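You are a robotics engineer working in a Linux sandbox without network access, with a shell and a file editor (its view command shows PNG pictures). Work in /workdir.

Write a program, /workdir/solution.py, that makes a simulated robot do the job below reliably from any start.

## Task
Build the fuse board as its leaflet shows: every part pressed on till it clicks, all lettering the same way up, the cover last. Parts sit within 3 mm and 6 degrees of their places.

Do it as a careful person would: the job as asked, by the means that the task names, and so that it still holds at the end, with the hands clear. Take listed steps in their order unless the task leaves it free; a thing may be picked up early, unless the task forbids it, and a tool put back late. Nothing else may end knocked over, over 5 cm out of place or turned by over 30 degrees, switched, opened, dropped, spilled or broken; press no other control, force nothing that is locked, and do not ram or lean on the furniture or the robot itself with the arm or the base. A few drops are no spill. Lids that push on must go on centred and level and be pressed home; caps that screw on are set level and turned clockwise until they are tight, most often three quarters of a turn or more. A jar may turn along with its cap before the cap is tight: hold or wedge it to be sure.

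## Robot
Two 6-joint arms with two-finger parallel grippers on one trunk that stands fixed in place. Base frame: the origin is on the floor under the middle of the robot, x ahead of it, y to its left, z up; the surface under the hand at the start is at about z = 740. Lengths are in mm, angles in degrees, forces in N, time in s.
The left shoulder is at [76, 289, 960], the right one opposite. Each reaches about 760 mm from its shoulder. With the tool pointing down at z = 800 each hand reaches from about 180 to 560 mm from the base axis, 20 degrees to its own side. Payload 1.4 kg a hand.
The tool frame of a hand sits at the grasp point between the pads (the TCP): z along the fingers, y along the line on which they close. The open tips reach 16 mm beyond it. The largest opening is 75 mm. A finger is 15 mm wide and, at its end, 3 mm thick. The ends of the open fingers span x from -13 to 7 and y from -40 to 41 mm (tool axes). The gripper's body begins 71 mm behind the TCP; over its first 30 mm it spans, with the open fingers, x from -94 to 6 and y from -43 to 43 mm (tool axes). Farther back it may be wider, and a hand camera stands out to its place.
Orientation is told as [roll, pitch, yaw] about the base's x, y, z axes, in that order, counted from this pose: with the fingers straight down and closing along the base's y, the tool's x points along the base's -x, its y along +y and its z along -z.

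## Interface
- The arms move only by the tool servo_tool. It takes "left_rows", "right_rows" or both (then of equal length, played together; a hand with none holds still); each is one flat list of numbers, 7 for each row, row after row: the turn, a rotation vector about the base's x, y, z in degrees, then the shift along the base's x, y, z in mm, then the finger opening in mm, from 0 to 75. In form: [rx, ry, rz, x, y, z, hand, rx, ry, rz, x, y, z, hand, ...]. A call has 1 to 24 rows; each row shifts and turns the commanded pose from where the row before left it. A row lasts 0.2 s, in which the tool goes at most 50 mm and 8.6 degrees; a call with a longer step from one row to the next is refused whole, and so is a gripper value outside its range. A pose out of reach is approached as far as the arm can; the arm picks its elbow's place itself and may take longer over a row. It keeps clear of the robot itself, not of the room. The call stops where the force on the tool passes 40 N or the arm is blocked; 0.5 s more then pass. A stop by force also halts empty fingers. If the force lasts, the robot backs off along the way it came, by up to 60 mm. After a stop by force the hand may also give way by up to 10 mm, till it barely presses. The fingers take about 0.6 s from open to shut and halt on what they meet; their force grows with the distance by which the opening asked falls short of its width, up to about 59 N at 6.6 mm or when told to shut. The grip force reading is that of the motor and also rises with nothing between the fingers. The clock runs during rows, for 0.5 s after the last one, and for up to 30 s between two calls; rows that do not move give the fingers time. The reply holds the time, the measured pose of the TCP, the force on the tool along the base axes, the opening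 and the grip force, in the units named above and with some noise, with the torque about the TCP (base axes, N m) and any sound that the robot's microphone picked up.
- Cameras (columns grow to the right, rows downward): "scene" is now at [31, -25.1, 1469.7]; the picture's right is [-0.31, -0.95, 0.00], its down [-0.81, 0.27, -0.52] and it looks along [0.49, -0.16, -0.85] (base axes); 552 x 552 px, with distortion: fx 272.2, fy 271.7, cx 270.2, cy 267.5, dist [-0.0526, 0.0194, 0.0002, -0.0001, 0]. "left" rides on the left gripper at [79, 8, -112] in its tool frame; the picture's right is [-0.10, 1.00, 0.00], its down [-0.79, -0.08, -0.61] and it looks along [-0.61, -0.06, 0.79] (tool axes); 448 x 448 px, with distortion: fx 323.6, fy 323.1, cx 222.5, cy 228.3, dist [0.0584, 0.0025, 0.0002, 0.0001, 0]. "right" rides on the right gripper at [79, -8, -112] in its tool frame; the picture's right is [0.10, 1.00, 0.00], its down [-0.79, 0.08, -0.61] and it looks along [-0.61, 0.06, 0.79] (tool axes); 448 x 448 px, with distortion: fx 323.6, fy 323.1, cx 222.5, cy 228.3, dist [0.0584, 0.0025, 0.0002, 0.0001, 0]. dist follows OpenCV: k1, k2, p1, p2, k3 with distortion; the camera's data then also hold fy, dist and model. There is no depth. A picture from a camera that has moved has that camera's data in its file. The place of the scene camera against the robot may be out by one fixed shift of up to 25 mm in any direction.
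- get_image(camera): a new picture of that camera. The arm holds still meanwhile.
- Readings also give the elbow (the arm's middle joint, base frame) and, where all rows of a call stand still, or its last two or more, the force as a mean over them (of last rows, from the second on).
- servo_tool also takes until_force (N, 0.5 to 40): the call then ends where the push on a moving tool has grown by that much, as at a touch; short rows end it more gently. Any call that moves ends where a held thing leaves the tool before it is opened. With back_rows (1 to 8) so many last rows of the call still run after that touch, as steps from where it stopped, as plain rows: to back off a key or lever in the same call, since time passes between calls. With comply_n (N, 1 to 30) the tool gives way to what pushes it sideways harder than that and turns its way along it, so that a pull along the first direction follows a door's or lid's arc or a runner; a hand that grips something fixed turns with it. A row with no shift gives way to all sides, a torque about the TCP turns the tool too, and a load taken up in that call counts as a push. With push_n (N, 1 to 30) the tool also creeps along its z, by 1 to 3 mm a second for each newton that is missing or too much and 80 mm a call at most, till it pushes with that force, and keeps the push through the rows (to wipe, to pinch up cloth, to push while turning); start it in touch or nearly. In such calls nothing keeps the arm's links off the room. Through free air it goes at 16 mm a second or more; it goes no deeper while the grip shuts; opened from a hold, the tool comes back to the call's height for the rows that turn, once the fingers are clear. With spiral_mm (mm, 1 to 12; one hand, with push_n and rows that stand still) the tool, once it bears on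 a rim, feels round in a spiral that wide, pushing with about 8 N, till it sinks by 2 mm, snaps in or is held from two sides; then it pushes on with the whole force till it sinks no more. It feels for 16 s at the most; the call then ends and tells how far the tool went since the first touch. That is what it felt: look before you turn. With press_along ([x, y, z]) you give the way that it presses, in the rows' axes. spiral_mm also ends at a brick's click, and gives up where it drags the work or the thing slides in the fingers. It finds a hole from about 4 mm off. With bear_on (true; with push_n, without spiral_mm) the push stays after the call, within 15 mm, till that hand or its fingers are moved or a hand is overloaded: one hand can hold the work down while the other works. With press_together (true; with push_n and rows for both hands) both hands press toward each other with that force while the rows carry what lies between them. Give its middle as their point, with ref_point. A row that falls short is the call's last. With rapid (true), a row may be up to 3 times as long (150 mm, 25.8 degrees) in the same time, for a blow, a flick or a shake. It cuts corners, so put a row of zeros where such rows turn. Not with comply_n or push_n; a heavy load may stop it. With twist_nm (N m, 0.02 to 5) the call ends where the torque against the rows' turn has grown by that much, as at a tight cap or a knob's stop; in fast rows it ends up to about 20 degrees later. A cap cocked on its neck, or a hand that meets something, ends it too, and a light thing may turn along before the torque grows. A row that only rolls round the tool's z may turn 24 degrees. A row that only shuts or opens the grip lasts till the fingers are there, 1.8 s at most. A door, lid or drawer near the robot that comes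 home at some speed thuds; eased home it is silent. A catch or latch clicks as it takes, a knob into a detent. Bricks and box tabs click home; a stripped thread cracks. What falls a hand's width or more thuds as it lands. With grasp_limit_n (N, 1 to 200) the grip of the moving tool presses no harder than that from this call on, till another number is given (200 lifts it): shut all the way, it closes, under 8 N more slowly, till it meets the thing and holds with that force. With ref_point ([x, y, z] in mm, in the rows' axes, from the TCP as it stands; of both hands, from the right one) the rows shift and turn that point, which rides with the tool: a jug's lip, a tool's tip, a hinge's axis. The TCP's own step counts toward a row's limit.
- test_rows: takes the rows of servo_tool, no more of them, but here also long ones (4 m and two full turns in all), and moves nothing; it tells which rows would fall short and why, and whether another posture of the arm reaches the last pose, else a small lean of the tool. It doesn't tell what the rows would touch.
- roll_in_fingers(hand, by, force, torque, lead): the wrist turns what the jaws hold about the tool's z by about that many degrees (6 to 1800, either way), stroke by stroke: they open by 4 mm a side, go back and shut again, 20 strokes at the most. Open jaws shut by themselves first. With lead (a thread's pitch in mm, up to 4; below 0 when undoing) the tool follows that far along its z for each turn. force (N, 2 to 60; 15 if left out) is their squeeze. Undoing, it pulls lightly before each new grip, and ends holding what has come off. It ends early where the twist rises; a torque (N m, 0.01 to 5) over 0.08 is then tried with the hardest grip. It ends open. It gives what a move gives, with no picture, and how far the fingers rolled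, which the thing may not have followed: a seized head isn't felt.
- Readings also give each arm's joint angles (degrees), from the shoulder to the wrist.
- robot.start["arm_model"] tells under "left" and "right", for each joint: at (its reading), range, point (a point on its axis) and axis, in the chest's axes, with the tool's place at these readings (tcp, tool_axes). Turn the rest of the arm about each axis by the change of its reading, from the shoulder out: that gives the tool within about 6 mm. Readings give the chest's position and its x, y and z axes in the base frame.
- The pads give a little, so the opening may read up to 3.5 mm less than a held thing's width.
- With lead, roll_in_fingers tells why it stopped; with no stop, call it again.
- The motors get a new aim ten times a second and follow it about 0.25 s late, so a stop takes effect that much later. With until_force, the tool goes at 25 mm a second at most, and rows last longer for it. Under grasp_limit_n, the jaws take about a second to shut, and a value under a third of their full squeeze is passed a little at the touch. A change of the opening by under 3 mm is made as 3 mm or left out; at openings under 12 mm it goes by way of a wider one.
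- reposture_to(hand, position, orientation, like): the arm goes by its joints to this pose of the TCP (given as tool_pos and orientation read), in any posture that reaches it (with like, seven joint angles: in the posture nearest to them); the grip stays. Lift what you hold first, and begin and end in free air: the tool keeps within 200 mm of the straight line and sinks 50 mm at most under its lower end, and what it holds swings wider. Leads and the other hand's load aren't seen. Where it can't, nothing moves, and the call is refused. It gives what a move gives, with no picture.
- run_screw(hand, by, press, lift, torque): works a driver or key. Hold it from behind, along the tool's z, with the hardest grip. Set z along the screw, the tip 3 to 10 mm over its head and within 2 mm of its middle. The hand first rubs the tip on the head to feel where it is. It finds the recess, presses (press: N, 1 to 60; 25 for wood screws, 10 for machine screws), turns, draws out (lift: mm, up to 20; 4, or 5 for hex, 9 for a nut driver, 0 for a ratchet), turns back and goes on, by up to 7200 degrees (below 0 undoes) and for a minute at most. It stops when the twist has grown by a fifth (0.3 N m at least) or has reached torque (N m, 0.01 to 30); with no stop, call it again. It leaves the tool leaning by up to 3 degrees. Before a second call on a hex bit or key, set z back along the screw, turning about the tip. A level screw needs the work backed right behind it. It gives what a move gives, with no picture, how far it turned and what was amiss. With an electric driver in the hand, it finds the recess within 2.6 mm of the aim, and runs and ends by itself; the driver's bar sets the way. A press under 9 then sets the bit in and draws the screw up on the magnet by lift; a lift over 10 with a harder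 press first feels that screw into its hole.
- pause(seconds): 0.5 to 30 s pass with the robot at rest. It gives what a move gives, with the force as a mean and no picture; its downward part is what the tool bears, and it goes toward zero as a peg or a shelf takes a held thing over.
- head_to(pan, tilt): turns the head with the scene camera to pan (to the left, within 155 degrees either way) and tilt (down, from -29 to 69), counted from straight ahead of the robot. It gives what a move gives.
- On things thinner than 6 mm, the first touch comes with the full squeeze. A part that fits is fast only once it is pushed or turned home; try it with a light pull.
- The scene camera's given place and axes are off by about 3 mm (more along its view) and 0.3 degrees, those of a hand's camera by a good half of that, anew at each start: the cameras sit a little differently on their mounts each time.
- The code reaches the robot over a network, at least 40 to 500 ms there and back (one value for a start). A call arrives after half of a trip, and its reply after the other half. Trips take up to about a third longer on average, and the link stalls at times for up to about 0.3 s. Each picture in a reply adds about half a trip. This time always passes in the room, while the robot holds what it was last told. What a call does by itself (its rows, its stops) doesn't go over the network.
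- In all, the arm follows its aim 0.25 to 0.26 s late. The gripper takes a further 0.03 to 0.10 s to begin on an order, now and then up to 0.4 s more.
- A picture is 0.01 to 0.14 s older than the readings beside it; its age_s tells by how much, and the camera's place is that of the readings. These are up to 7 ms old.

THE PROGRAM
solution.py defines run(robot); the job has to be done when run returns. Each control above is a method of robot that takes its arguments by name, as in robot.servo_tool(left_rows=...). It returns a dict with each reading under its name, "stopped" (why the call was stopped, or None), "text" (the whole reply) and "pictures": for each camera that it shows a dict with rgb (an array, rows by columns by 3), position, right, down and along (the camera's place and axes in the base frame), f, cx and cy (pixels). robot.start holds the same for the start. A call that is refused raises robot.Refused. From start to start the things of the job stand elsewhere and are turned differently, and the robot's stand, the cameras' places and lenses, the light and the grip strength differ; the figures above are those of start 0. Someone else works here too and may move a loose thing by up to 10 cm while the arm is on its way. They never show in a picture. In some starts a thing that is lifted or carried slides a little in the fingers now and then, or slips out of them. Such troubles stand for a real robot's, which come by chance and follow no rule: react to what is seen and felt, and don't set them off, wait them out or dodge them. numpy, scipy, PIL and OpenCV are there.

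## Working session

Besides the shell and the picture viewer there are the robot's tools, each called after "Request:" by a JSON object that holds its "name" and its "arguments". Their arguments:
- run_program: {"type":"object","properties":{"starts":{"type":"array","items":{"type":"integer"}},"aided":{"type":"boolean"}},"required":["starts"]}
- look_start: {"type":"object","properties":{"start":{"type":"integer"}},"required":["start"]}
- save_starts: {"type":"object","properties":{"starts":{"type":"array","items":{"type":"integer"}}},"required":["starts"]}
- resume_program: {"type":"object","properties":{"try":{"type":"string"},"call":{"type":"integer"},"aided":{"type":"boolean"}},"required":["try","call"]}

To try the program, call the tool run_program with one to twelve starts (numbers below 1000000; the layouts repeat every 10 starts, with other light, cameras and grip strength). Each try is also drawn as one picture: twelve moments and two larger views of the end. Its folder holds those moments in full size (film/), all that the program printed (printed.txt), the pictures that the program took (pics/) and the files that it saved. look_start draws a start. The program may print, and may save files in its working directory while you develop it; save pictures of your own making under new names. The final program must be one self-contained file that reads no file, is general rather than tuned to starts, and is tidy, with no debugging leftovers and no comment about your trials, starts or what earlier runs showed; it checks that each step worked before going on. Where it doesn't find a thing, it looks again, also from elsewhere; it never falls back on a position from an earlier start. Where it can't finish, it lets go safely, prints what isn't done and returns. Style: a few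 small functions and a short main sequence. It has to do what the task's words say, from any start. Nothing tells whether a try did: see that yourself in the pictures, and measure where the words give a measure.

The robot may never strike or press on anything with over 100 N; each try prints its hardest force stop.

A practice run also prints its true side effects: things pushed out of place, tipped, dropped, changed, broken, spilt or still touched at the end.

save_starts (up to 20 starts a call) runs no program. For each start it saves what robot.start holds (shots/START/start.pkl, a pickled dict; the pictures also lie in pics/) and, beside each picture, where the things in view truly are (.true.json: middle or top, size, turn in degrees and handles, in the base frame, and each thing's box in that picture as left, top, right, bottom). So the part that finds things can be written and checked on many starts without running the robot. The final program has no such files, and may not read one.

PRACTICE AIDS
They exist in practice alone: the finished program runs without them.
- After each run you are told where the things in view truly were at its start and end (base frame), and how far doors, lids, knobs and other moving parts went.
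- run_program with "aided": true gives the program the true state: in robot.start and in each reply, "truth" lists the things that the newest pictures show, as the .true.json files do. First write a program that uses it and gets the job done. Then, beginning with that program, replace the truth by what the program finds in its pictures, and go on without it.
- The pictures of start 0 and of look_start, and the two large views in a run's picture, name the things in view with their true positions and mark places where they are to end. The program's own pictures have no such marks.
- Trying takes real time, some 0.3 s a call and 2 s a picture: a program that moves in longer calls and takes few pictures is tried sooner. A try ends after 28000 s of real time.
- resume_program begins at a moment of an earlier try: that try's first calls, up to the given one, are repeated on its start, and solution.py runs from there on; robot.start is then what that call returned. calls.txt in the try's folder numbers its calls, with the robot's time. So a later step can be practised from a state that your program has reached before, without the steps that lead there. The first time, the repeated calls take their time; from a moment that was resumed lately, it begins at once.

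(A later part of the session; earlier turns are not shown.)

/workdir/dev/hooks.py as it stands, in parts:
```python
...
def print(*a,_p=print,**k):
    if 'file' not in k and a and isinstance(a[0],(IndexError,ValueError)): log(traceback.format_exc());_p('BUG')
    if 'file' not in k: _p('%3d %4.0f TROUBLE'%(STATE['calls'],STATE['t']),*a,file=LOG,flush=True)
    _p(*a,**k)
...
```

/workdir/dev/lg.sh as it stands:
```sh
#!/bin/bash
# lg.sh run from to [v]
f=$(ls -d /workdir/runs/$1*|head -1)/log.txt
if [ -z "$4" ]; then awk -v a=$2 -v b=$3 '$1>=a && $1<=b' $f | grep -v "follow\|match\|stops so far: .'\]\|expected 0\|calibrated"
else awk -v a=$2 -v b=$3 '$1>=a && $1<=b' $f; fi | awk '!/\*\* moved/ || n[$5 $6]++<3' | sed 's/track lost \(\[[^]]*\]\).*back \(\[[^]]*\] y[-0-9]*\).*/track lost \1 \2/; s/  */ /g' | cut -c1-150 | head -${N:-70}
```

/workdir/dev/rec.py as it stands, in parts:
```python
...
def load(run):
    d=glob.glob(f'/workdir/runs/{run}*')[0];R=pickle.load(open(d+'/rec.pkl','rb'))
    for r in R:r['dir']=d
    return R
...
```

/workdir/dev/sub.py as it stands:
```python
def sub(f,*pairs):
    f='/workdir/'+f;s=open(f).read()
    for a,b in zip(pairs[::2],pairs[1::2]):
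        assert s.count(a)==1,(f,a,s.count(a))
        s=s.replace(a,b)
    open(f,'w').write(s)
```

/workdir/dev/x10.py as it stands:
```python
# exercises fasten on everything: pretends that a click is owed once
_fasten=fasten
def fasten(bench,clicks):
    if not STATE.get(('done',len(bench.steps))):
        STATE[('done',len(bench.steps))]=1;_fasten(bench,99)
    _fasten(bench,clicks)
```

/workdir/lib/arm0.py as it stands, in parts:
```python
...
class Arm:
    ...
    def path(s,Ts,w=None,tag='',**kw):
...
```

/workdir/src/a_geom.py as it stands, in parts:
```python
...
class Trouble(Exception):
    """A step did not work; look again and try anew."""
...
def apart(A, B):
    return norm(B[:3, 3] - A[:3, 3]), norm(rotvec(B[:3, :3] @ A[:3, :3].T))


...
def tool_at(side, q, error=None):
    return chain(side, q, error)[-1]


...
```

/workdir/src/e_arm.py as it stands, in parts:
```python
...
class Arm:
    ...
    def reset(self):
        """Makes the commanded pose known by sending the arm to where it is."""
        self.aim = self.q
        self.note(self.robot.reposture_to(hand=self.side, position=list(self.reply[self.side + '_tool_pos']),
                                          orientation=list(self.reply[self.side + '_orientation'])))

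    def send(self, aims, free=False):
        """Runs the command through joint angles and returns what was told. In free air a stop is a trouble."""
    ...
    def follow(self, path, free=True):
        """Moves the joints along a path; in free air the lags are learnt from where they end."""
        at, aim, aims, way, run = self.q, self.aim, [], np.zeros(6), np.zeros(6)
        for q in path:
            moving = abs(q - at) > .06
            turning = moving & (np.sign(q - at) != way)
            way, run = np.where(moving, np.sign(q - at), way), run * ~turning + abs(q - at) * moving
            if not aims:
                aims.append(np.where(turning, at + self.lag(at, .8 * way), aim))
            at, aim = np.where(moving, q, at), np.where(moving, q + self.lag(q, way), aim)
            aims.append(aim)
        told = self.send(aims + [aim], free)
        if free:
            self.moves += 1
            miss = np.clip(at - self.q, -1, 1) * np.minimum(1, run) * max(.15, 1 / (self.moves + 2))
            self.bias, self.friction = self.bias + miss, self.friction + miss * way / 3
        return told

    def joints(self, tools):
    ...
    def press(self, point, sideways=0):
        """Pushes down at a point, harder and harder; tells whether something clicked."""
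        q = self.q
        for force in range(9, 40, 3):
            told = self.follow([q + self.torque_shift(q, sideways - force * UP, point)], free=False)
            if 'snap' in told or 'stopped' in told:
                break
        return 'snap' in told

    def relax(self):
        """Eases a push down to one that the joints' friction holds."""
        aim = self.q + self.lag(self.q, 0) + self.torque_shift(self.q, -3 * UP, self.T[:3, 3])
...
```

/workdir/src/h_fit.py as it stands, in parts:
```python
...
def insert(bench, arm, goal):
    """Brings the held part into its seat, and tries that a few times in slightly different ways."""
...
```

```bash
cd /workdir && python3 - <<'E'
import sys;sys.path.insert(0,'dev')
from sub import sub
sub('src/e_arm.py',
"""        told = self.send(aims + [aim], free)
        if free:
            self.moves += 1
""","""        told = self.send(aims + [aim], free)
        if free and apart(self.T, tool_at(self.side, at))[0] > 30:
            self.reset()
            raise Trouble(f'the {self.side} arm is off its way')
        if free:
            self.moves += 1
""",
"""            if 'snap' in told or 'stopped' in told:
                break
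        return 'snap' in told
""","""            if 'snap' in told or 'stopped' in told:
                break
        if force > 30:  # near its force limit the robot may have dropped the command unannounced
            self.reset()
        return 'snap' in told
""")
E
echo "532.5 2 3
1777.5 10 4" > dev/fresh.txt
python3 build.py dev/truth.py dev/hooks.py dev/fresh.py dev/x10.py; python3 - <<'E'
import pickle,glob,numpy as np,sys
sys.path.insert(0,'/workdir/src')
from a_geom import *
m=[]
for f in glob.glob('/workdir/runs/05[12]*/fol.pkl'):
    for side,held,q,goal,b,fr in pickle.load(open(f,'rb')):
        m.append(apart(tool_at(side,q),tool_at(side,goal))[0])
m=np.array(m);print(len(m),np.percentile(m,[50,90,99,99.9,100]))
E
```

```text
built 1865 lines
2113 [ 2.24502897  4.65121961  7.89590341 11.91446617 14.42052176]
```

Request:
{"name": "resume_program", "arguments": {"try": "053_start307", "call": 780, "aided": true}}

```text
start 307: the program ran to its end; ended at 3959 s after 1333 calls; force stops 0; side effects: none; picture: runs/062_start307/film.png
truly, at the start (base frame, mm): fuse board back middle [494.0, -150.0, 752.0], turned 1.0 degrees; blue neutral bar middle [333.0, -211.0, 746.0], turned -89.0 degrees; green earth bar middle [321.0, -3.0, 746.0], turned -167.0 degrees; main isolator middle [585.0, -462.0, 758.0], turned 102.0 degrees; fault current breaker middle [569.0, -316.0, 758.0], turned 20.0 degrees; yellow lever breaker middle [456.0, -19.0, 778.0], turned -83.0 degrees; blue lever breaker middle [558.0, 104.0, 778.0], turned -113.0 degrees; black lever breaker middle [591.0, -12.0, 778.0], turned -107.0 degrees; black lever breaker middle [418.0, 74.0, 778.0], turned -66.0 degrees; green lever breaker middle [719.0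, 132.0, 778.0], turned -63.0 degrees; green lever breaker middle [517.0, 46.0, 778.0], turned -101.0 degrees; fuse board cover middle [370.0, -415.0, 771.0], turned 82.0 degrees; screw foot middle [405.0, 330.0, 766.0], turned -90.0 degrees; screw foot middle [485.0, 330.0, 766.0], turned -90.0 degrees; thick pine block middle [445.0, 370.0, 753.0], turned -90.0 degrees; screw foot middle [405.0, 410.0, 766.0], turned -90.0 degrees
truly, at the end (base frame, mm): fuse board back middle [456.0, -182.0, 752.0], turned -72.0 degrees; main isolator middle [362.0, -487.0, 778.0], turned 81.0 degrees; fault current breaker middle [445.0, -148.0, 783.0], turned -71.0 degrees; yellow lever breaker middle [454.0, -174.0, 783.0], turned -72.0 degrees; blue lever breaker middle [459.0, -191.0, 783.0], turned -73.0 degrees; black lever breaker middle [470.0, -225.0, 783.0], turned -73.0 degrees; black lever breaker middle [465.0, -208.0, 783.0], turned -73.0 degrees; green lever breaker middle [482.0, -259.0, 783.0], turned -73.0 degrees; green lever breaker middle [476.0, -242.0, 783.0], turned -73.0 degrees; fuse board cover middle [456.0, -182.0, 784.0], turned -72.0 degrees; screw foot middle [405.0, 410.0, 766.0], turned -90.0 degrees; screw foot middle [405.0, 330.0, 766.0], turned -90.0 degrees; thick pine block middle [445.0, 370.0, 753.0], turned -90.0 degrees; screw foot middle [485.0, 410.0, 766.0], turned -90.0 degrees; screw foot middle [485.0, 330.0, 766.0], turned -90.0 degrees; fuse board leaflet middle [787.0, -229.0, 873.0], turned -83.0 degrees
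the cover does not click
calls 1333 t 3959.2 cpu 43
```

```bash
cd /workdir && N=400 dev/lg.sh 062 0 1400 | grep -v "peek\|mount\|let_go" | head -120
```

```text
 8 1788 track lost [] [470.0, -167.0] y-80
 12 1801 identify board 0.63 [ 469.8 -156.4 779.2] off [-0.2 5.7] yaw -82 up 1.00 ['fuse board [470.0, -167.0] y-80 t0 z740.0', 'fault curre [464.0, -
 14 1808 identify cover 0.71 [ 364.4 -418.9 773.7] off [-9.6 2.3] yaw 79 up 1.00 ['fuse board [370.0, -415.0] y82 t0 z740.0'] pic 14
 18 1817 track lost [] [470.0, -167.0] y-80
 18 1817 PRESS green breaker (81, 0, 5.3) clicks 10
 41 1858 clicks 10
 41 1858 PRESS green breaker (63, 0, 5.3) clicks 10
 58 1887 !! servo_tool ['stopped in row 7 (right hand): the arm was blocked (hand on something outside); the commanded pose is now the measured one'] 
 65 1895 clicks 10
 65 1895 PRESS black breaker (45, 0, 5.3) clicks 10
 80 1922 !! servo_tool ['stopped in row 7 (right hand): the arm was blocked (hand on something outside); the commanded pose is now the measured one'] 
 87 1930 clicks 10
 87 1930 PRESS black breaker (27, 0, 5.3) clicks 10
104 1959 !! servo_tool ['stopped in row 7 (right hand): the arm was blocked (hand on something outside); the commanded pose is now the measured one'] 
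111 1967 clicks 10
111 1967 PRESS blue breaker (9, 0, 5.3) clicks 10
126 1993 !! servo_tool ['stopped in row 7 (right hand): the arm was blocked (hand on something outside); the commanded pose is now the measured one'] 
133 2001 clicks 10
133 2001 PRESS yellow breaker (-9, 0, 5.3) clicks 10
151 2033 !! servo_tool ['stopped in row 7 (right hand): the arm was blocked (hand on something outside); the commanded pose is now the measured one'] 
158 2041 clicks 10
158 2041 PRESS fault current breaker (-36, 0, 5.3) clicks 10
175 2070 !! servo_tool ['stopped in row 7 (right hand): the arm was blocked (hand on something outside); the commanded pose is now the measured one'] 
182 2078 clicks 10
182 2078 PRESS main isolator (-72, 0, 5.3) clicks 10
197 2106 !! servo_tool ['stopped in row 7 (right hand): the arm was blocked (hand on something outside); the commanded pose is now the measured one'] 
204 2114 clicks 10
204 2114 PRESS green earth bar (45, 60, 4) clicks 10
222 2145 !! servo_tool ['stopped in row 7 (right hand): the arm was blocked (hand on something outside); the commanded pose is now the measured one'] 
229 2153 clicks 10
229 2153 PRESS blue neutral bar (-45, 60, 4) clicks 10
245 2181 !! servo_tool ['stopped in row 7 (right hand): the arm was blocked (hand on something outside); the commanded pose is now the measured one'] 
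252 2189 clicks 10
252 2189 PICK cover [ 366.5 -421.2] right y 0.0 lean 0 cost 1
255 2198 identify cover 0.60 [ 367.7 -417.4 771.9] off [ 0. -0.] yaw 79 up 1.00 ['fuse board [370.0, -415.0] y82 t0 z740.0'] pic 255
263 2210 held w 5.3 [-0.6 0.8 2.1 0.1 -0.1 -0.2]
263 2210 INSERT cover q [ 11.5 28.4 106.3 42.8 88.6 92.6]
266 2220 off [ 4.2 -9.2 75.5] [470.0, -167.0] y-80 t t0) fuse (6.0,-12.2,77 y2 t5)
269 2224 off [ 1. -2.5 28.4] [470.0, -167.0] y-80 t 1 t0) fuse (3.1,-5.6,31 y0 t5)
271 2230 off [-3.4 6.7 15.1] [470.0, -167.0] y-80 t 1 t0) fuse (-2.3,4.5,27 y0 t0)
273 2234 ** moved fuse board back [ 470. -167. 752. -80. 0.] -> [ 466. -172. 752. -77. 0.]
273 2234 ** moved black lever breaker [ 478. -211. 783. -81. 0.] -> [ 476. -216. 783. -78. 0.]
273 2234 ** moved black lever breaker [ 475. -194. 783. -81. 0.] -> [ 472. -198. 783. -78. 0.]
273 2234 ** moved green lever breaker [ 485. -247. 783. -81. 0.] -> [ 484. -251. 783. -78. 0.]
273 2234 ** moved green lever breaker [ 482. -229. 783. -81. 0.] -> [ 480. -233. 783. -78. 0.]
275 2236 off [-2.7 1.7 28.2] [465.0, -172.0] y-77 t t0) fuse (-2.2,-0.5,36 y-3 t2)
277 2241 off [-1. 5.9 15.6] [465.0, -172.0] y-77 t 1 t0) fuse (-0.1,4.1,26 y0 t1)
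281 2248 off [-0.7 -2.2 27.3] [465.0, -172.0] y-77 t 1 t0) fuse (0.6,-6.3,33 y0 t4)
283 2253 off [-0.2 6. 14.3] [465.0, -172.0] y-77 t 1 t0) fuse (0.9,3.9,26 y-1 t0)
285 2257 ** moved fuse board back [ 466. -172. 752. -77. 0.] -> [ 464. -176. 752. -76. 0.]
285 2257 ** moved black lever breaker [ 472. -198. 783. -78. 0.] -> [ 470. -202. 784. -77. 0.]
285 2257 ** moved green lever breaker [ 480. -233. 783. -78. 0.] -> [ 479. -237. 784. -77. 0.]
287 2259 off [-3.5 -2.1 28.8] [463.0, -176.0] y-76 t t0) fuse (-1.0,-3.9,33 y-1 t3)
289 2264 off [-3.3 6.1 15.2] [464.0, -176.0] y-76 t 1 t0) fuse (-2.2,3.6,27 y0 t0)
291 2269 ** moved fuse board back [ 464. -176. 752. -76. 0.] -> [ 459. -181. 752. -73. 0.]
291 2269 TROUBLE the cover does not click
291 2269 PUT [ 366.5 -421.2 740. ] yaw 80
292 2275 !! servo_tool ['heard: pop'] None
306 2299 track lost [] [457.0, -184.0] y-72
306 2299 PRESS green breaker (81, 0, 5.3) clicks 9
324 2331 !! servo_tool ['stopped in row 6 (right hand): the arm was blocked (hand on something outside); the commanded pose is now the measured one'] 
331 2340 clicks 9
331 2340 PRESS green breaker (63, 0, 5.3) clicks 9
353 2375 clicks 9
353 2375 PRESS black breaker (45, 0, 5.3) clicks 9
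369 2404 !! servo_tool ['stopped in row 7 (right hand): the arm was blocked (hand on something outside); the commanded pose is now the measured one'] 
376 2412 clicks 9
376 2412 PRESS black breaker (27, 0, 5.3) clicks 9
392 2442 !! servo_tool ['stopped in row 7 (right hand): the arm was blocked (hand on something outside); the commanded pose is now the measured one'] 
399 2450 clicks 9
399 2450 PRESS blue breaker (9, 0, 5.3) clicks 9
415 2478 !! servo_tool ['stopped in row 7 (right hand): the arm was blocked (hand on something outside); the commanded pose is now the measured one'] 
422 2486 clicks 9
422 2486 PRESS yellow breaker (-9, 0, 5.3) clicks 9
438 2515 !! servo_tool ['stopped in row 7 (right hand): the arm was blocked (hand on something outside); the commanded pose is now the measured one'] 
445 2523 clicks 9
445 2523 PRESS fault current breaker (-36, 0, 5.3) clicks 9
461 2552 !! servo_tool ['stopped in row 7 (right hand): the arm was blocked (hand on something outside); the commanded pose is now the measured one'] 
468 2560 clicks 9
468 2560 PRESS main isolator (-72, 0, 5.3) clicks 9
490 2596 clicks 9
490 2596 PRESS green earth bar (45, 60, 4) clicks 9
504 2623 !! servo_tool ['stopped in row 7 (right hand): the arm was blocked (hand on something outside); the commanded pose is now the measured one'] 
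511 2631 clicks 9
511 2631 PRESS blue neutral bar (-45, 60, 4) clicks 9
526 2660 !! servo_tool ['stopped in row 7 (right hand): the arm was blocked (hand on something outside); the commanded pose is now the measured one'] 
533 2668 clicks 9
533 2668 PICK cover [ 367.4 -428.1] right y 0.0 lean 0 cost 1
535 2673 identify cover 0.44 [ 368.5 -421.4 772.2] off [-0. -0.] yaw 79 up 1.00 ['fuse board [369.0, -420.0] y82 t0 z740.0'] pic 535
543 2685 held w 5.3 [ 0.4 0.2 2.6 -0.4 -0.1 0.1]
543 2685 INSERT cover q [ 23.1 26.4 109.3 41.6 88.9 -81.3]
547 2699 off [ 3.4 -2.8 73.2] [457.0, -184.0] y-72 t 1 t0) fuse (3.5,-5.3,76 y0 t5)
550 2703 off [-0.1 0. 32.7] [457.0, -184.0] y-72 t 1 t0) fuse (0.0,-3.2,35 y0 t5)
552 2708 off [-2.8 0.5 -0.1] [457.0, -184.0] y-72 t t0) fuse (-0.6,1.3,13 y-1 t0)
557 2715 -> True
561 2726 track lost [] [457.0, -184.0] y-72
561 2726 PRESS green breaker (81, 0, 5.3) clicks 9
577 2756 !! servo_tool ['stopped in row 6 (right hand): the arm was blocked (hand on something outside); the commanded pose is now the measured one'] 
584 2764 clicks 9
584 2764 PRESS green breaker (63, 0, 5.3) clicks 9
606 2800 clicks 9
606 2800 PRESS black breaker (45, 0, 5.3) clicks 9
628 2835 clicks 9
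628 2835 PRESS black breaker (27, 0, 5.3) clicks 9
650 2871 clicks 9
650 2871 PRESS blue breaker (9, 0, 5.3) clicks 9
665 2897 !! servo_tool ['stopped in row 6 (right hand): the arm was blocked (hand on something outside); the commanded pose is now the measured one'] 
672 2905 clicks 9
672 2905 PRESS yellow breaker (-9, 0, 5.3) clicks 9
687 2932 !! servo_tool ['stopped in row 6 (right hand): the arm was blocked (hand on something outside); the commanded pose is now the measured one'] 
694 2940 clicks 9
694 2940 PRESS fault current breaker (-36, 0, 5.3) clicks 9
716 2976 clicks 9
716 2976 PRESS main isolator (-72, 0, 5.3) clicks 9
738 3012 clicks 9
738 3012 PRESS green breaker (81, 0, 5.3) clicks 9
753 3039 !! servo_tool ['stopped in row 6 (right hand): the arm was blocked (hand on something outside); the commanded pose is now the measured one'] 
760 3047 clicks 9
760 3047 PRESS green breaker (63, 0, 5.3) clicks 9
776 3075 !! servo_tool ['stopped in row 7 (right hand): the arm was blocked (hand on something outside); the commanded pose is now the measured one'] 
```

View /workdir/runs/062_start307/film.png

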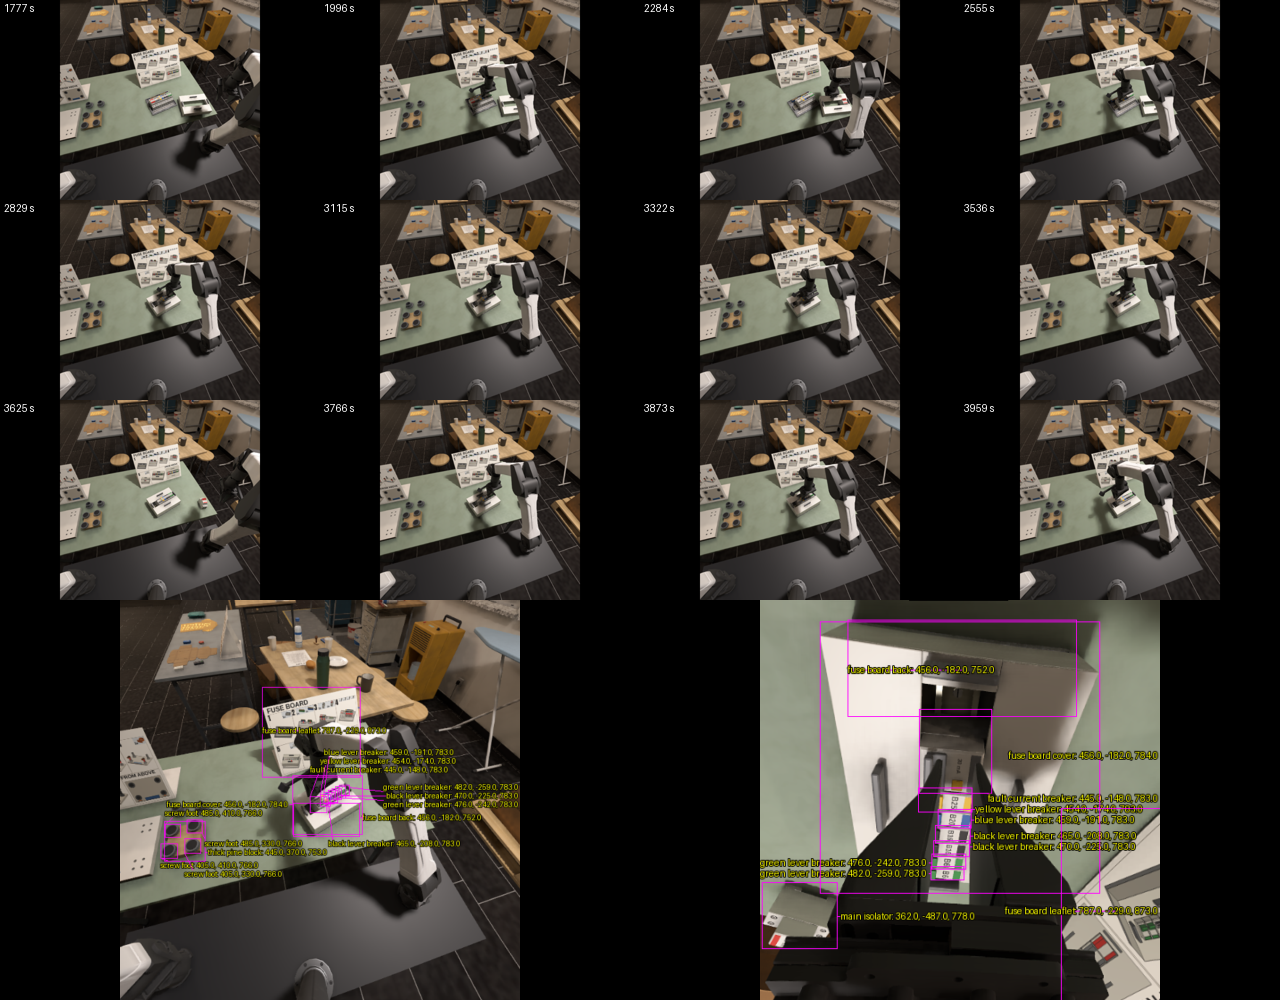

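```bash
cd /workdir && cat src/b_model.py
```

```text
from a_geom import *
# ---------------------------------------------------------------- models of the things and of the hand

# Log brightness, greenness and warmth, counted from the table's.
COLOURS = dict(table=(0, 0, 0), white=(.4, -.095, 0), back=(-.05, -.11, -.035), rail=(0, -.07, .06),
               black=(-.9, -.1, -.01), grey=(-.25, -.1, -.03), yellow=(0, .22, .5), blue=(-.35, -.14, -.4),
               green=(-.3, .38, -.05), red=(-.45, -.45, .4), brass=(-.1, .1, .38))
NAMES, TINTS = list(COLOURS), np.array(list(COLOURS.values()))
CORNERS = np.array(list(itertools.product((0, 1), repeat=3)))


def box(x, y, z, colour, mirror=''):
    """Boxes from three ranges (a number n stands for -n to n), with their mirror images."""
    spans = np.array([(-s, s) if np.isscalar(s) else s for s in (x, y, z)], float)
    signs = itertools.product(*[(1, -1) if a in mirror else (1,) for a in 'xyz'])
    return [(np.sort(spans * np.array(s)[:, None]), colour) for s in signs]


def shifted(boxes, by):
    return [(spans + np.array(by)[:, None], colour) for spans, colour in boxes]


def spread(low, high, step):
    counts = np.maximum(1, np.round((high - low) / step)).astype(int)
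    ticks = [a + (b - a) * (np.arange(n) + .5) / n for a, b, n in zip(low, high, counts)]
    return np.stack(np.meshgrid(*ticks), -1).reshape(-1, len(low))


def edge_points(low, high, step):
    """Points on a box's edges: each with the edge's direction and the way out of the box."""
    for along, corner in itertools.product(range(3), CORNERS):
        if corner[along] == 0 and high[along] - low[along] >= 4 and (corner | (high - low > .3)).all():
            way, start = np.eye(3)[along], np.where(corner, high, low)
            for p in spread(start + way, start + way * (high[along] - low[along] - 1), step):
                yield p, way, (2 * corner - 1) * (1 - way)


class Shape:
    """A thing's form and colours, made of boxes."""

    def __init__(self, boxes, step):
        self.boxes = boxes
        self.low, self.high = np.array([b[0] for b in boxes]).transpose(2, 0, 1)
        self.colour = np.array([NAMES.index(b[1]) for b in boxes])
        self.bounds = np.array([self.low.min(0), self.high.max(0)])
        self.mid, self.size = self.bounds.mean(0), norm(np.ptp(self.bounds, axis=0))
        self.centroid = np.average((self.low + self.high) / 2, 0, (self.high - self.low).prod(1))
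        self.corners = np.where(CORNERS, self.high[:, None], self.low[:, None])
        edges = np.array([e for lo, hi in zip(self.low, self.high) for e in edge_points(lo, hi, step)])
        self.points, self.ways, _ = edges[~self.holds(edges[:, 0], -.3)].transpose(1, 0, 2)
        outline = [point for point, _, _ in edge_points(*self.bounds, 20)]
        self.bulk = np.vstack([outline, np.where(CORNERS, *self.bounds), spread(*self.bounds, 35)])

    def holds(self, points, grown=0.0):
        points = points[..., None, :]
        return ((points > self.low - grown) & (points < self.high + grown)).all(-1).any(-1)

    def cast(self, T, rays, shrunk=0.0):
        """Distance, colour and normal where rays from the origin meet the shape at T."""
        eye, ways = inv(T)[:3, 3], rays @ T[:3, :3]
        rate = (1 / np.where(abs(ways) < 1e-9, 1e-9, ways)).T.astype(np.float32)[:, :, None]
        a, b = ((side - eye).T.astype(np.float32)[:, None] * rate for side in (self.low + shrunk, self.high - shrunk))
        near = np.minimum(a, b)
        far = near.max(0)
        far[(far > np.maximum(a, b).min(0)) | (far < 0)] = np.inf
        ray, first = np.arange(len(rays)), far.argmin(1)
        face = near[:, ray, first].argmax(0)
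        return far[ray, first], self.colour[first], T[:3, :3].T[face] * -np.sign(rate[face, ray])

    def resting(self, rest, spots, yaws):
        """Poses with the face that `rest` turns down on the table and the middle over the spots."""
        T = np.tile(np.eye(4), (len(spots), 1, 1))
        T[:, :3, :3] = Rotation.from_rotvec(np.outer(yaws, (0, 0, 1)), degrees=True).as_matrix() @ rest
        T[:, :2, 3] = spots - T[:, :2, :3] @ self.mid
        T[:, 2, 3] = TABLE - (self.corners @ rest[2]).min()
        return T

    def settled(self, T):
        """The resting pose nearest to T."""
        up = np.round(T[2, :3] / abs(T[2, :3]).max() * .51)
        rest = Rotation.align_vectors([(0, 0, 1), (1, 0, 0)], [up, np.roll(up, 1)])[0].as_matrix()
        return self.resting(rest, apply(T, self.mid)[None, :2], [rotvec(T[:3, :3] @ rest.T)[2]])[0]


def back_boxes():
    holder = box(31.4, (6.6, 9.4), (4, 9.6), 'back', 'y') + box((28.7, 31.4), 9.4, (4, 9.6), 'back', 'x')
    line = box(.6, (4.4, 8.5), .05, 'grey', 'y')
    lines = [b for x in (-54, -18, 0, 18, 36, 54, 72) for b in shifted(line, (x, -54.1, 4.15))]
    return (box(109, 81, (0, 4), 'back')
            + box((104, 109), 81, (0, 12), 'back', 'x') + box(109, (76, 81), (0, 12), 'back', 'y')
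            + box((102.5, 106), 77.2, (4, 17.3), 'back', 'x') + box(106, (74.4, 77.2), (4, 17.3), 'back', 'y')
            + box((91, 98), 19.4, (4, 23.6), 'back', 'x') + box(91, 12.7, (4, 4.3), 'rail')
            + box(91, (12.7, 17.6), (4, 10.5), 'rail', 'y') + box(89.8, (-62.6, -45.6), (4, 4.1), 'white') + lines
            + shifted(holder, (-45, 60, 0)) + shifted(holder, (45, 60, 0)))


def module_boxes(width, colour):
    x = width / 2
    return (box(x, 41, (5, 44), 'white') + box(x, (18, 41), (0, 5), 'white', 'y') + box(x, 22.5, (44, 66), 'white')
            + box(x - 2.7, (-15.5, -3.6), (66, 69), colour) + box(x - 3, (-17.6, -12.7), (69, 76), colour)
            + box(x - 2, (14.2, 20.2), (66, 66.2), colour))


def bar_boxes(colour):
    screws = [b for x in (4.2, 12.7, 21.1) for b in box((x - 2.6, x + 2.6), 2.6, (28, 28.4), 'rail', 'x')]
    return box(28, 6, (0, 20), colour) + box(25.9, 3.5, (20, 28), 'brass') + screws


def cover_boxes():
    return (box(109, (23.2, 81), (44.5, 47), 'white', 'y') + box((90.4, 109), 81, (44.5, 47), 'white', 'x')
            + box(109, (78.5, 81), (0, 47), 'white', 'y') + box((106.5, 109), 81, (0, 47), 'white', 'x')
            + box(29.2, (50.5, 55.6), (47, 63), 'grey', 'y') + box((99.6, 104.6), 21.3, (47, 63), 'grey', 'x'))


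def leaflet_boxes():
    return [b for k in range(10) for b in box(210, (30 * k, 30 * k + 30), (0, 3), 'white')]


# A finger's sections from tip to root: z, x from, x to, thickness (tool axes).
FINGER = [(17, -6, 6, 3), (11, -10, 6, 4), (5, -14, 7, 5), (-8, -22, 7, 7), (-26, -36, 7, 13), (-46, -52, 7, 21),
          (-66, -66, 7, 30)]
# The corners of a fingertip's outline as its hand's camera sees it: x, thickness, z.
TIP = np.array([(7, 11.2, -24), (7, 5.5, -6), (6, 2.9, 15.5), (6, 0, 15.5), (-3.1, 0, 16), (-8.2, 0, 12),
                (-23.5, 0, -8), (-34.1, 0, -26)])
CAMERA = np.array([79, 0, -112])
BODY = np.vstack([np.stack(np.meshgrid(*ticks), -1).reshape(-1, 3) for ticks in (
    [(-94, 6), range(-45, 46, 18), (-71,)], [(-74, -54, -34, -14), (-45, 45), (-71,)],
    [(-94, -44, 6), (-45, 0, 45), (-101,)], [(-84, -4), (-36, 0, 36), (-135,)], [(70, 88), (-18, 0, 18), (-107,)])])


def finger_points(opening):
    """The corners of the fingers' sections: finger, section, corner, xyz."""
    return np.array([[[(x, k * (opening / 2 + y), z) for x in (x0, x1) for y in (0, thick)]
                      for z, x0, x1, thick in FINGER] for k in (-1, 1)], float)


def hand_points(opening):
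    return np.vstack([finger_points(opening).reshape(-1, 3), BODY])


class Grasp:
    """A tool pose in a thing's frame. A hold tells the fingertips' place, their closing axis, the width and a cost."""

    def __init__(self, shape, hold, angle, flip):
        centre, axis, self.width, self.cost = hold
        self.axis, self.angle = axis, angle
        R = {'x': rot(0, 0, 90), 'y': np.eye(3), 'z': rot(-90, 0, 0)}[axis] @ rot(0, angle, 0) @ rot(0, 0, flip) @ DOWN
        way, tips = R[:, 2], apply(pose(centre, R), np.array([(-6, 0, 6), (6, 0, 6)]))
        far_side = np.where(way > 0, shape.bounds[1] - 2, shape.bounds[0] + 2)
        beyond = (tips - far_side) / np.where(abs(way) > .48, way, np.inf)
        self.T = backed(pose(centre, R), 11 + max(0, beyond.max()))
        self.opening = min(75, self.width + 16)
        self.points = apply(self.T, hand_points(self.opening))
        self.clear = not shape.holds(self.points, 1).any()


class Touch:
    """A tool pose in a thing's frame, with the shut fingertips on its top: over its centroid, or short of that."""
    opening = 0

    def __init__(self, thing, heading, lean, short, cost):
        above, ahead = apply(thing.T, thing.shape.centroid) + 100 * UP, rot(0, 0, heading)[:, 0]
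        depth, beside = (min(200, thing.shape.cast(pose(way * ahead - above) @ thing.T, -UP[None])[0][0])
                         for way in (short, 1.5 * short))
        tips = pose(above - short * ahead - depth * UP, rot(0, 0, heading) @ rot(0, lean, 0) @ DOWN)
        self.T, self.cost = inv(thing.T) @ backed(tips, 17), cost
        self.points = apply(self.T, hand_points(0))
        self.clear = beside < 150 and not thing.shape.holds(apply(backed(self.T, 10), hand_points(0))).any()


class Kind:
    """A sort of thing: its shape, its weight, the faces it may rest on and the ways to hold it."""

    def __init__(self, name, boxes, step, weight=0, rests=((0, 0, 0),), holds=(), yaws=range(0, 360, 15)):
        self.name, self.shape, self.weight, self.yaws = name, Shape(boxes, step), weight, yaws
        self.rests = [rot(*r) for r in rests]
        every = [Grasp(self.shape, h, a, f) for h in holds for a in np.arange(-150, 151, 7.5) for f in (0, 180)]
        self.grasps, self.failed = [g for g in every if g.clear], []

    def dislike(self, grasps):
        """An extra cost, by arm and grasp, for what is like a grasp that has failed."""
        costs = np.zeros((len(SIDES), len(grasps)))
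        for side, failed in self.failed:
            costs[SIDES.index(side)] += [3 * (apart(g.T, failed.T)[1] < 20) for g in grasps]
        return costs


def module(name, width, colour):
    holds = [((width / 9, 0, 57), 'y', 45, 0), ((5, 0, 60), 'y', 45, 1), ((0, 0, 54), 'x', width, .6),
             ((0, 33, 22), 'z', 44, 2), ((0, -33, 22), 'z', 44, 2),
             ((0, 28, 32), 'x', width, 1.5), ((0, -28, 32), 'x', width, 1.5)]
    return Kind(name, module_boxes(width, colour), 2, width / 18, [(0, 0, 0), (0, -90, 0), (0, 90, 0)], holds)


def bar(name, colour):
    holds = [((0, 0, 15), 'x', 56, 0), ((0, 0, 18.5), 'x', 56, 1), ((0, 0, 15), 'y', 12, 0),
             ((0, 0, 14.2), 'z', 28.4, 1)]
    return Kind(name, bar_boxes(colour), 1.5, .5, [(0, 0, 0), (90, 0, 0)], holds)


RAIL = [((0, 0, 11.6), 'y', 35, 0)]
BACK = Kind('back', back_boxes(), 4, 2.5, holds=RAIL)
COVER = Kind('cover', cover_boxes(), 4, 1.5, holds=[((0, y, 56), 'y', 5, 0) for y in (-53, 53)], yaws=range(0, 180, 10))
LEAFLET = Kind('leaflet', leaflet_boxes(), 12, rests=[(61, 0, 0)], yaws=range(-130, -49, 10))
NEUTRAL, EARTH = bar('blue neutral bar', 'blue'), bar('green earth bar', 'green')
MAIN, FAULT = module('main isolator', 35.6, 'red'), module('fault current breaker', 35.6, 'grey')
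B25, B20, B16, B6 = (module(c + ' breaker', 17.6, c) for c in ('yellow', 'blue', 'black', 'green'))

BARS, BREAKERS = (NEUTRAL, EARTH), (B25, B20, B16, B6)
MODULES = (MAIN, FAULT, *BREAKERS)
SMALL = (*MODULES, *BARS)

# The leaflet's steps: each part and its place in the back's frame (x along the rail, y toward the holders).
STEPS = [(NEUTRAL, (-45, 60, 4)), (EARTH, (45, 60, 4)), (MAIN, (-72, 0, 5.3)), (FAULT, (-36, 0, 5.3)),
         (B25, (-9, 0, 5.3)), (B20, (9, 0, 5.3)), (B16, (27, 0, 5.3)), (B16, (45, 0, 5.3)),
         (B6, (63, 0, 5.3)), (B6, (81, 0, 5.3)), (COVER, (0, 0, 12))]

# Ways into a seat: shift along, turn about and push along the board's x, y, z. The part comes down leaning and
# beside its place, slides till its low edge meets the seat's wall, and straightens.
BAR_WAY = [(-2.5, 2.5, 13, 15, 4, 0, 0, 0, 0), (-2.5, 2.5, 6, 15, 4, 0, 0, 0, -1), (.6, -.3, 5, 15, 4, 0, 1, -1.2, -1),
           (.6, -.3, 4, 14, 3, 2, 1, -1.2, -1.2), (.6, -.3, 3, 12, 2, -2, 1, -1.2, -1.4),
           (.5, -.4, 1.5, 3, 0, 0, .6, -1, -2), (0, 0, 1.5, 0, 0, 0, 0, 0, -4)]
HOOK = [(0, -5.5, 3.5, 5, 1, 0, -.5, 0, -1), (0, .5, 3.5, 5, 1, 0, -.7, 1.3, -1), (0, .3, 1.5, 0, .5, 0, -.7, 1.2, -2),
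        (0, 0, 1.5, 0, 0, 0, -.7, 0, -5)]
MAIN_WAY = [(3, -4.5, 24, 5, 0, 0, 0, 0, 0), (3, -4.5, 10, 5, 1, 0, 0, 0, 0), *HOOK]
MODULE_WAY = [(6, 0, 24, 0, 1.5, 0, 0, 0, 0), (0, 0, 23, 0, 1.5, 0, -.5, 0, 0),
              (0, -5.5, 10, 5, 1.5, 0, -.5, 0, 0), *HOOK]
COVER_WAY = [(2, -6, 31, 5.5, 1.5, 0, 0, 0, 0), (2, -6, 16, 5.5, 1.5, 0, 0, 0, -.5),
             (-.6, .6, 15, 5.5, 1.5, 0, -1.5, 1.5, -1), (-.5, .5, 11, 0, 0, 0, -1, 1, -2),
             (0, 0, 1.5, 0, 0, 0, 0, 0, -4)]


def way_in(kind):
    return np.array({NEUTRAL: BAR_WAY, EARTH: BAR_WAY, MAIN: MAIN_WAY, COVER: COVER_WAY}.get(kind, MODULE_WAY), float)


def off_seat(kind, seat, change):
    """A part's pose on its way: the cover turns about its top, the others about their feet."""
    return nudged(seat, change, seat[:3, 3] + 45 * UP * (kind is COVER))


class Thing:
    """A thing of some kind at a pose."""

    def __init__(self, kind, T):
        self.kind, self.shape, self.T = kind, kind.shape, T

    @property
    def middle(self):
        return apply(self.T, self.shape.mid)

    @property
    def spot(self):
        return self.middle[:2]

    @property
    def height(self):
        """How far it is above the place where it would rest on the table."""
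        return self.middle[2] - apply(self.shape.settled(self.T), self.shape.mid)[2]

    @property
    def perched(self):
        return self.height > 5

    def covers(self, spot):
        """Whether the middle of another thing on the table can't be at a spot."""
        off = abs(apply(inv(self.T), np.r_[spot, self.middle[2]]) - self.shape.mid)
        return norm(spot - self.spot) < 22 or (off < np.ptp(self.shape.bounds, axis=0) / 2 - 10).all()
```

```bash
cd /workdir && awk '$1>=252 && $1<=300' runs/062*/log.txt | cut -c1-260; ls runs/062*/pics | head -70 | tail -25; cat dev/cov.py; cat mont.py
```

```text
252 2189       follow 4 0 r - err [-0.6 -0.1 -0. ] [ 0.02 -0.39  0.73 -0.54  0.04  0.03] F [-0.1, -0.5, -3.1]
252 2189   clicks 10
252 2189 PICK cover [ 366.5 -421.2] right y 0.0 lean 0 cost 1
254 2198       follow 30 1 r - err [-0.9 -1.6 -0.2] [ 0.06 -0.09  0.32 -0.28  0.74  0.07] F [8.2, -1.5, 0.3]
255 2198     match cover 0.79 [ 2.2  4.5 -0.1 -0.5  0.6 -0.3] pic 255
255 2198     expected 0.60
255 2198     identify cover 0.60 [ 367.7 -417.4  771.9] off [ 0. -0.] yaw 79 up 1.00 ['fuse board  [370.0, -415.0] y82 t0 z740.0'] pic 255
255 2198     calibrated r [ 0.  -0.   0.   2.4  1.3 -2.  10.1  5.2 -1.3] [ 368.8 -417.7  771.7] tilt 0.4
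256 2202       follow 5 1 r - err [-0.9 -1.7  1.7] [-0.39 -0.52  0.34 -0.2  -0.24 -0.07] F [-0.6, -0.8, 2.9]
257 2202     match cover 0.72 [ 0.6  3.9 -2.4  0.4  0.1  0.2] pic 257
258 2204       follow 1 1 r - err [-0.7 -1.4  1.2] [-0.29 -0.34  0.2  -0.08 -0.12 -0.13] F [-8.7, 0.4, 0.3]
259 2204     match cover 0.72 [-1.   0.3  0.3  0.1  0.1  0. ] pic 259
260 2207       follow 7 0 r - err [ 1.1 -1.4  2.4] [-0.1  -0.04 -0.55  0.49  0.16  0.24] F [-0.8, -1.1, 3.7]
262 2210       follow 3 1 r cover err [ 4.9 -0.2  0.1] [ 0.14  0.45 -0.72 -0.33 -0.    0.25] F [0.1, -0.1, -4.9]
263 2210     match cover 0.60 [ 0.6  0.8 -0.3  0.1  0.1 -0.2] pic 263
263 2210   held w 5.3 [-0.6  0.8  2.1  0.1 -0.1 -0.2]
263 2210 INSERT cover q [ 11.5  28.4 106.3  42.8  88.6  92.6]
265 2220       follow 31 1 r cover err [-3.3 -0.3  0.6] [ 0.08 -0.44  0.37  0.41  0.05  0.12] F [0.4, -1.6, 1.1]
266 2220     match board109 0.60 [ 3.4  5.  -0.3  0.8  0.5 -1.9] pic 266
266 2220     match cover 0.65 [-1.  -0.8 -0.4 -0.8  0.6  0.1] pic 266
266 2220    off [ 4.2 -9.2 75.5] [470.0, -167.0] y-80 t  t0) fuse (6.0,-12.2,77 y2 t5)
267 2222       follow 1 1 r cover err [-1.  -0.9 -0.9] [-0.16 -0.06  0.3  -0.09 -0.09 -0.06] F [-7.7, -2.3, -2.9]
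268 2224       follow 5 1 r cover err [ 0.6 -0.9 -1.2] [-0.1   0.33 -0.23  0.15  0.13  0.17] F [0.7, -1.2, 2.1]
269 2224     match board109 0.44 [ 0.5  0.3  0.  -0.7  0.1 -0.3] pic 269
269 2224     match board109 0.47 [ 0.5  0.2  0.3 -0.6  0.2 -0.2] pic 269
269 2224     match cover 0.70 [-0.4 -0.8  1.6 -0.1  0.7 -0.1] pic 269
269 2224    off [ 1.  -2.5 28.4] [470.0, -167.0] y-80 t 1 t0) fuse (3.1,-5.6,31 y0 t5)
270 2230       follow 16 0 r cover err [ 8.6  4.5 18.6] [-0.23 -2.32 -0.9   0.48 -1.37 -0.01] F [-1.9, -0.4, 9.8]
271 2230     match board109 0.51 [-0.3 -1.5 -0.2 -0.9  1.  -0.2] pic 271
271 2230     match cover 0.61 [ 0.2  0.9 -1.7 -0.   0.1 -0. ] pic 271
271 2230    off [-3.4  6.7 15.1] [470.0, -167.0] y-80 t 1 t0) fuse (-2.3,4.5,27 y0 t0)
273 2234    ** moved fuse board back [ 470. -167.  752.  -80.    0.] -> [ 466. -172.  752.  -77.    0.]
273 2234    ** moved black lever breaker [ 478. -211.  783.  -81.    0.] -> [ 476. -216.  783.  -78.    0.]
273 2234    ** moved black lever breaker [ 475. -194.  783.  -81.    0.] -> [ 472. -198.  783.  -78.    0.]
273 2234    ** moved green lever breaker [ 485. -247.  783.  -81.    0.] -> [ 484. -251.  783.  -78.    0.]
273 2234    ** moved green lever breaker [ 482. -229.  783.  -81.    0.] -> [ 480. -233.  783.  -78.    0.]
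273 2234       follow 6 0 r cover err [ -8.   -5.4 -18.8] [-0.03  1.84  1.69 -1.09  1.15 -0.07] F [0.6, 0.6, -13.7]
274 2236       follow 2 1 r cover err [-0.1  1.3  2. ] [ 0.32 -0.22 -0.22  0.39  0.24  0.29] F [7.0, 2.8, -2.0]
275 2236     match board109 0.37 [-4.8 -8.2  2.3  1.5 -1.2  2.6] pic 275
275 2236     match board109 0.45 [-4.8 -8.   2.4  1.4 -1.2  2.6] pic 275
275 2236     match cover 0.71 [-0.2 -0.4  0.5  0.8 -0.2  0.1] pic 275
275 2236    off [-2.7  1.7 28.2] [465.0, -172.0] y-77 t t0) fuse (-2.2,-0.5,36 y-3 t2)
276 2241       follow 16 0 r cover err [ 8.6  3.2 16.6] [-0.38 -2.36 -0.44 -0.19 -1.34 -0.49] F [-1.9, 0.1, 9.0]
277 2241     match board109 0.49 [-0.5  0.2 -3.  -1.4  0.5 -0.1] pic 277
277 2241     match cover 0.62 [ 0.5  0.4 -0.9 -0.2 -0.3  0.1] pic 277
277 2241    off [-1.   5.9 15.6] [465.0, -172.0] y-77 t 1 t0) fuse (-0.1,4.1,26 y0 t1)
279 2246       follow 6 0 r cover err [-1.8  0.2 -2.2] [ 0.08  0.18  0.28 -0.06 -0.01  0.07] F [-0.1, 0.3, -7.2]
280 2248       follow 2 1 r cover err [-0.   0.4 -0.7] [ 0.15  0.33 -0.36  0.32  0.18 -0.19] F [7.7, 3.3, -2.3]
281 2248     match board109 0.48 [ 1.6 -1.2  3.   0.5  0.1 -0. ] pic 281
281 2248     match cover 0.70 [-0.3  0.1  0.7 -0.7  0.2 -0.1] pic 281
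281 2248    off [-0.7 -2.2 27.3] [465.0, -172.0] y-77 t 1 t0) fuse (0.6,-6.3,33 y0 t4)
282 2253       follow 16 0 r cover err [ 8.5  4.7 17.5] [-0.42 -2.31 -0.64  0.08 -1.92 -0.39] F [-2.7, 0.0, 9.8]
283 2253     match board109 0.52 [-1.3  1.3 -2.3 -0.6  0.6  0.2] pic 283
283 2253     match cover 0.56 [-0.2 -0.   0.1  0.2  0.2  0. ] pic 283
283 2253    off [-0.2  6.  14.3] [465.0, -172.0] y-77 t 1 t0) fuse (0.9,3.9,26 y-1 t0)
285 2257    ** moved fuse board back [ 466. -172.  752.  -77.    0.] -> [ 464. -176.  752.  -76.    0.]
285 2257    ** moved black lever breaker [ 472. -198.  783.  -78.    0.] -> [ 470. -202.  784.  -77.    0.]
285 2257    ** moved green lever breaker [ 480. -233.  783.  -78.    0.] -> [ 479. -237.  784.  -77.    0.]
285 2257       follow 6 0 r cover err [ -2.9  -3.4 -19.4] [ 0.1   1.85  1.84 -2.65  1.16 -0.04] F [-0.4, 0.9, -14.8]
286 2259    ** moved black lever breaker [ 476. -216.  783.  -78.    0.] -> [ 474. -220.  783.  -77.    0.]
286 2259    ** moved green lever breaker [ 484. -251.  783.  -78.    0.] -> [ 483. -255.  783.  -77.    0.]
286 2259       follow 2 1 r cover err [-0.7  0.9 -1.6] [ 0.24  0.17  0.14 -0.18  0.15  0.16] F [7.2, 1.0, -2.4]
287 2259     match board109 0.43 [ 0.4 -3.8  0.2 -0.1 -0.9  0.5] pic 287
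287 2259     match board109 0.44 [ 0.3 -4.   0.2 -0.1 -0.9  0.6] pic 287
287 2259     match cover 0.72 [-0.2  0.3 -0.  -0.4 -0.2 -0.2] pic 287
287 2259    off [-3.5 -2.1 28.8] [463.0, -176.0] y-76 t t0) fuse (-1.0,-3.9,33 y-1 t3)
288 2264       follow 16 0 r cover err [ 8.   5.4 19.3] [-0.53 -2.35 -0.99  0.58 -2.42 -1.19] F [-2.3, -1.4, 10.4]
289 2264     match board109 0.49 [-1.7 -0.5 -0.6 -0.2  1.   0.5] pic 289
289 2264     match cover 0.56 [ 0.8 -0.3 -0.7  0.4 -0.   0.2] pic 289
289 2264    off [-3.3  6.1 15.2] [464.0, -176.0] y-76 t 1 t0) fuse (-2.2,3.6,27 y0 t0)
291 2269    ** moved fuse board back [ 464. -176.  752.  -76.    0.] -> [ 459. -181.  752.  -73.    0.]
291 2269    ** moved black lever breaker [ 474. -220.  783.  -77.    0.] -> [ 472. -224.  783.  -74.    0.]
291 2269    ** moved black lever breaker [ 470. -202.  784.  -77.    0.] -> [ 467. -207.  783.  -74.    0.]
291 2269    ** moved green lever breaker [ 483. -255.  783.  -77.    0.] -> [ 483. -259.  783.  -74.    0.]
291 2269    ** moved green lever breaker [ 479. -237.  784.  -77.    0.] -> [ 477. -241.  783.  -74.    0.]
291 2269       follow 6 0 r cover err [ -8.7  -5.7 -18.3] [-0.    1.84  1.63 -0.84  1.35  0.08] F [-0.8, 0.3, -14.5]
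291 2269 TROUBLE the cover does not click
291 2269 PUT [ 366.5 -421.2  740. ] yaw 80
292 2275    ** moved fuse board back [ 459. -181.  752.  -73.    0.] -> [ 457. -184.  752.  -72.    0.]
292 2275    !! servo_tool ['heard: pop'] None
293 2278       follow 33 1 r cover err [-2.9  5.3  0. ] [ 0.14 -0.24  0.16  0.91 -1.16 -0.11] F [0.4, -0.2, 1.6]
294 2278     match cover 0.58 [ 1.   0.2 -0.   1.1 -0.5  0.2] pic 294
295 2280       follow 4 0 r cover err [-0.6 -3.4  4.7] [ 0.56 -0.58  0.21 -0.07  2.45  0.81] F [0.4, -0.4, 0.4]
296 2282       follow 2 0 r cover err [-0.   1.2  1.9] [ 0.29 -0.45  0.29 -0.07  0.23  0.21] F [-1.8, 1.6, 1.9]
297 2284       follow 2 0 r cover err [0.8 1.  6.4] [ 0.24 -0.92 -0.18  0.76  0.12  0.17] F [0.0, 0.4, 4.3]
299 2284   peek (299, 'right', 68) [ 419.7 -429.8  807.6] ['fuse board  [457.0, -184.0] y-72 t0 z740.0', 'green earth [528.0, -208.0] y-73 t0 z743.0', 'main isolat [358.0, -486.0] y84 t0 z740.0', 'fault curre [447.0, -149.0] y-72 t0 z745.0', 'yellow leve [455.
299 2284   let_go [ 419.7 -429.8  807.6] [0.0, 0.4, 4.3]
1102_right.png
1104_right.json
1104_right.png
1108_right.json
1108_right.png
1111_right.json
1111_right.png
1114_right.json
1114_right.png
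1116_right.json
1116_right.png
1120_right.json
1120_right.png
1122_right.json
1122_right.png
1126_right.json
1126_right.png
1128_right.json
1128_right.png
1132_right.json
1132_right.png
1134_right.json
1134_right.png
1139_right.json
1139_right.png
import glob,re,sys
for r in sys.argv[1:]:
  for f in sorted(glob.glob(f'/workdir/runs/{r}*/log.txt')):
    L=open(f).read().split('\n')
    for i,l in enumerate(L):
        if 'INSERT cover' in l:
            out=[]
            for k in L[i+1:]:
                if '-> True' in k or 'TROUBLE' in k: out.append('OK' if 'True' in k else 'FAIL');break
                if '   off' in k: out.append(re.findall(r'\(([^()]*)\)',k)[-1])
                if 'heard' in k: out.append(k.split('heard')[1][:8])
            print(f.split('/')[3][:3],f.split('/')[3][9:],' '.join(L[i-1].split()[5:])[-28:],'q6',l.split()[-1],' | '.join(out[1:]))
import cv2,sys,numpy as np
def mont(files,out,cols=3,scale=1.0,rot=True,label=True):
    ims=[]
    for f in files:
        im=cv2.imread(f)
        if rot and 'scene' not in f: im=im[::-1,::-1].copy()
        im=cv2.resize(im,(int(448*scale),int(448*scale)),interpolation=cv2.INTER_CUBIC)
        if label: cv2.putText(im,f.split('/')[-1][:-4],(3,14),0,0.5,(0,255,255),1)
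        ims.append(im)
    while len(ims)%cols: ims.append(np.zeros_like(ims[0]))
    cv2.imwrite(out,np.vstack([np.hstack(ims[i:i+cols]) for i in range(0,len(ims),cols)]))
if __name__=='__main__':
    mont(sys.argv[4:],'m.png',int(sys.argv[1]),float(sys.argv[2]),int(sys.argv[3]))
```

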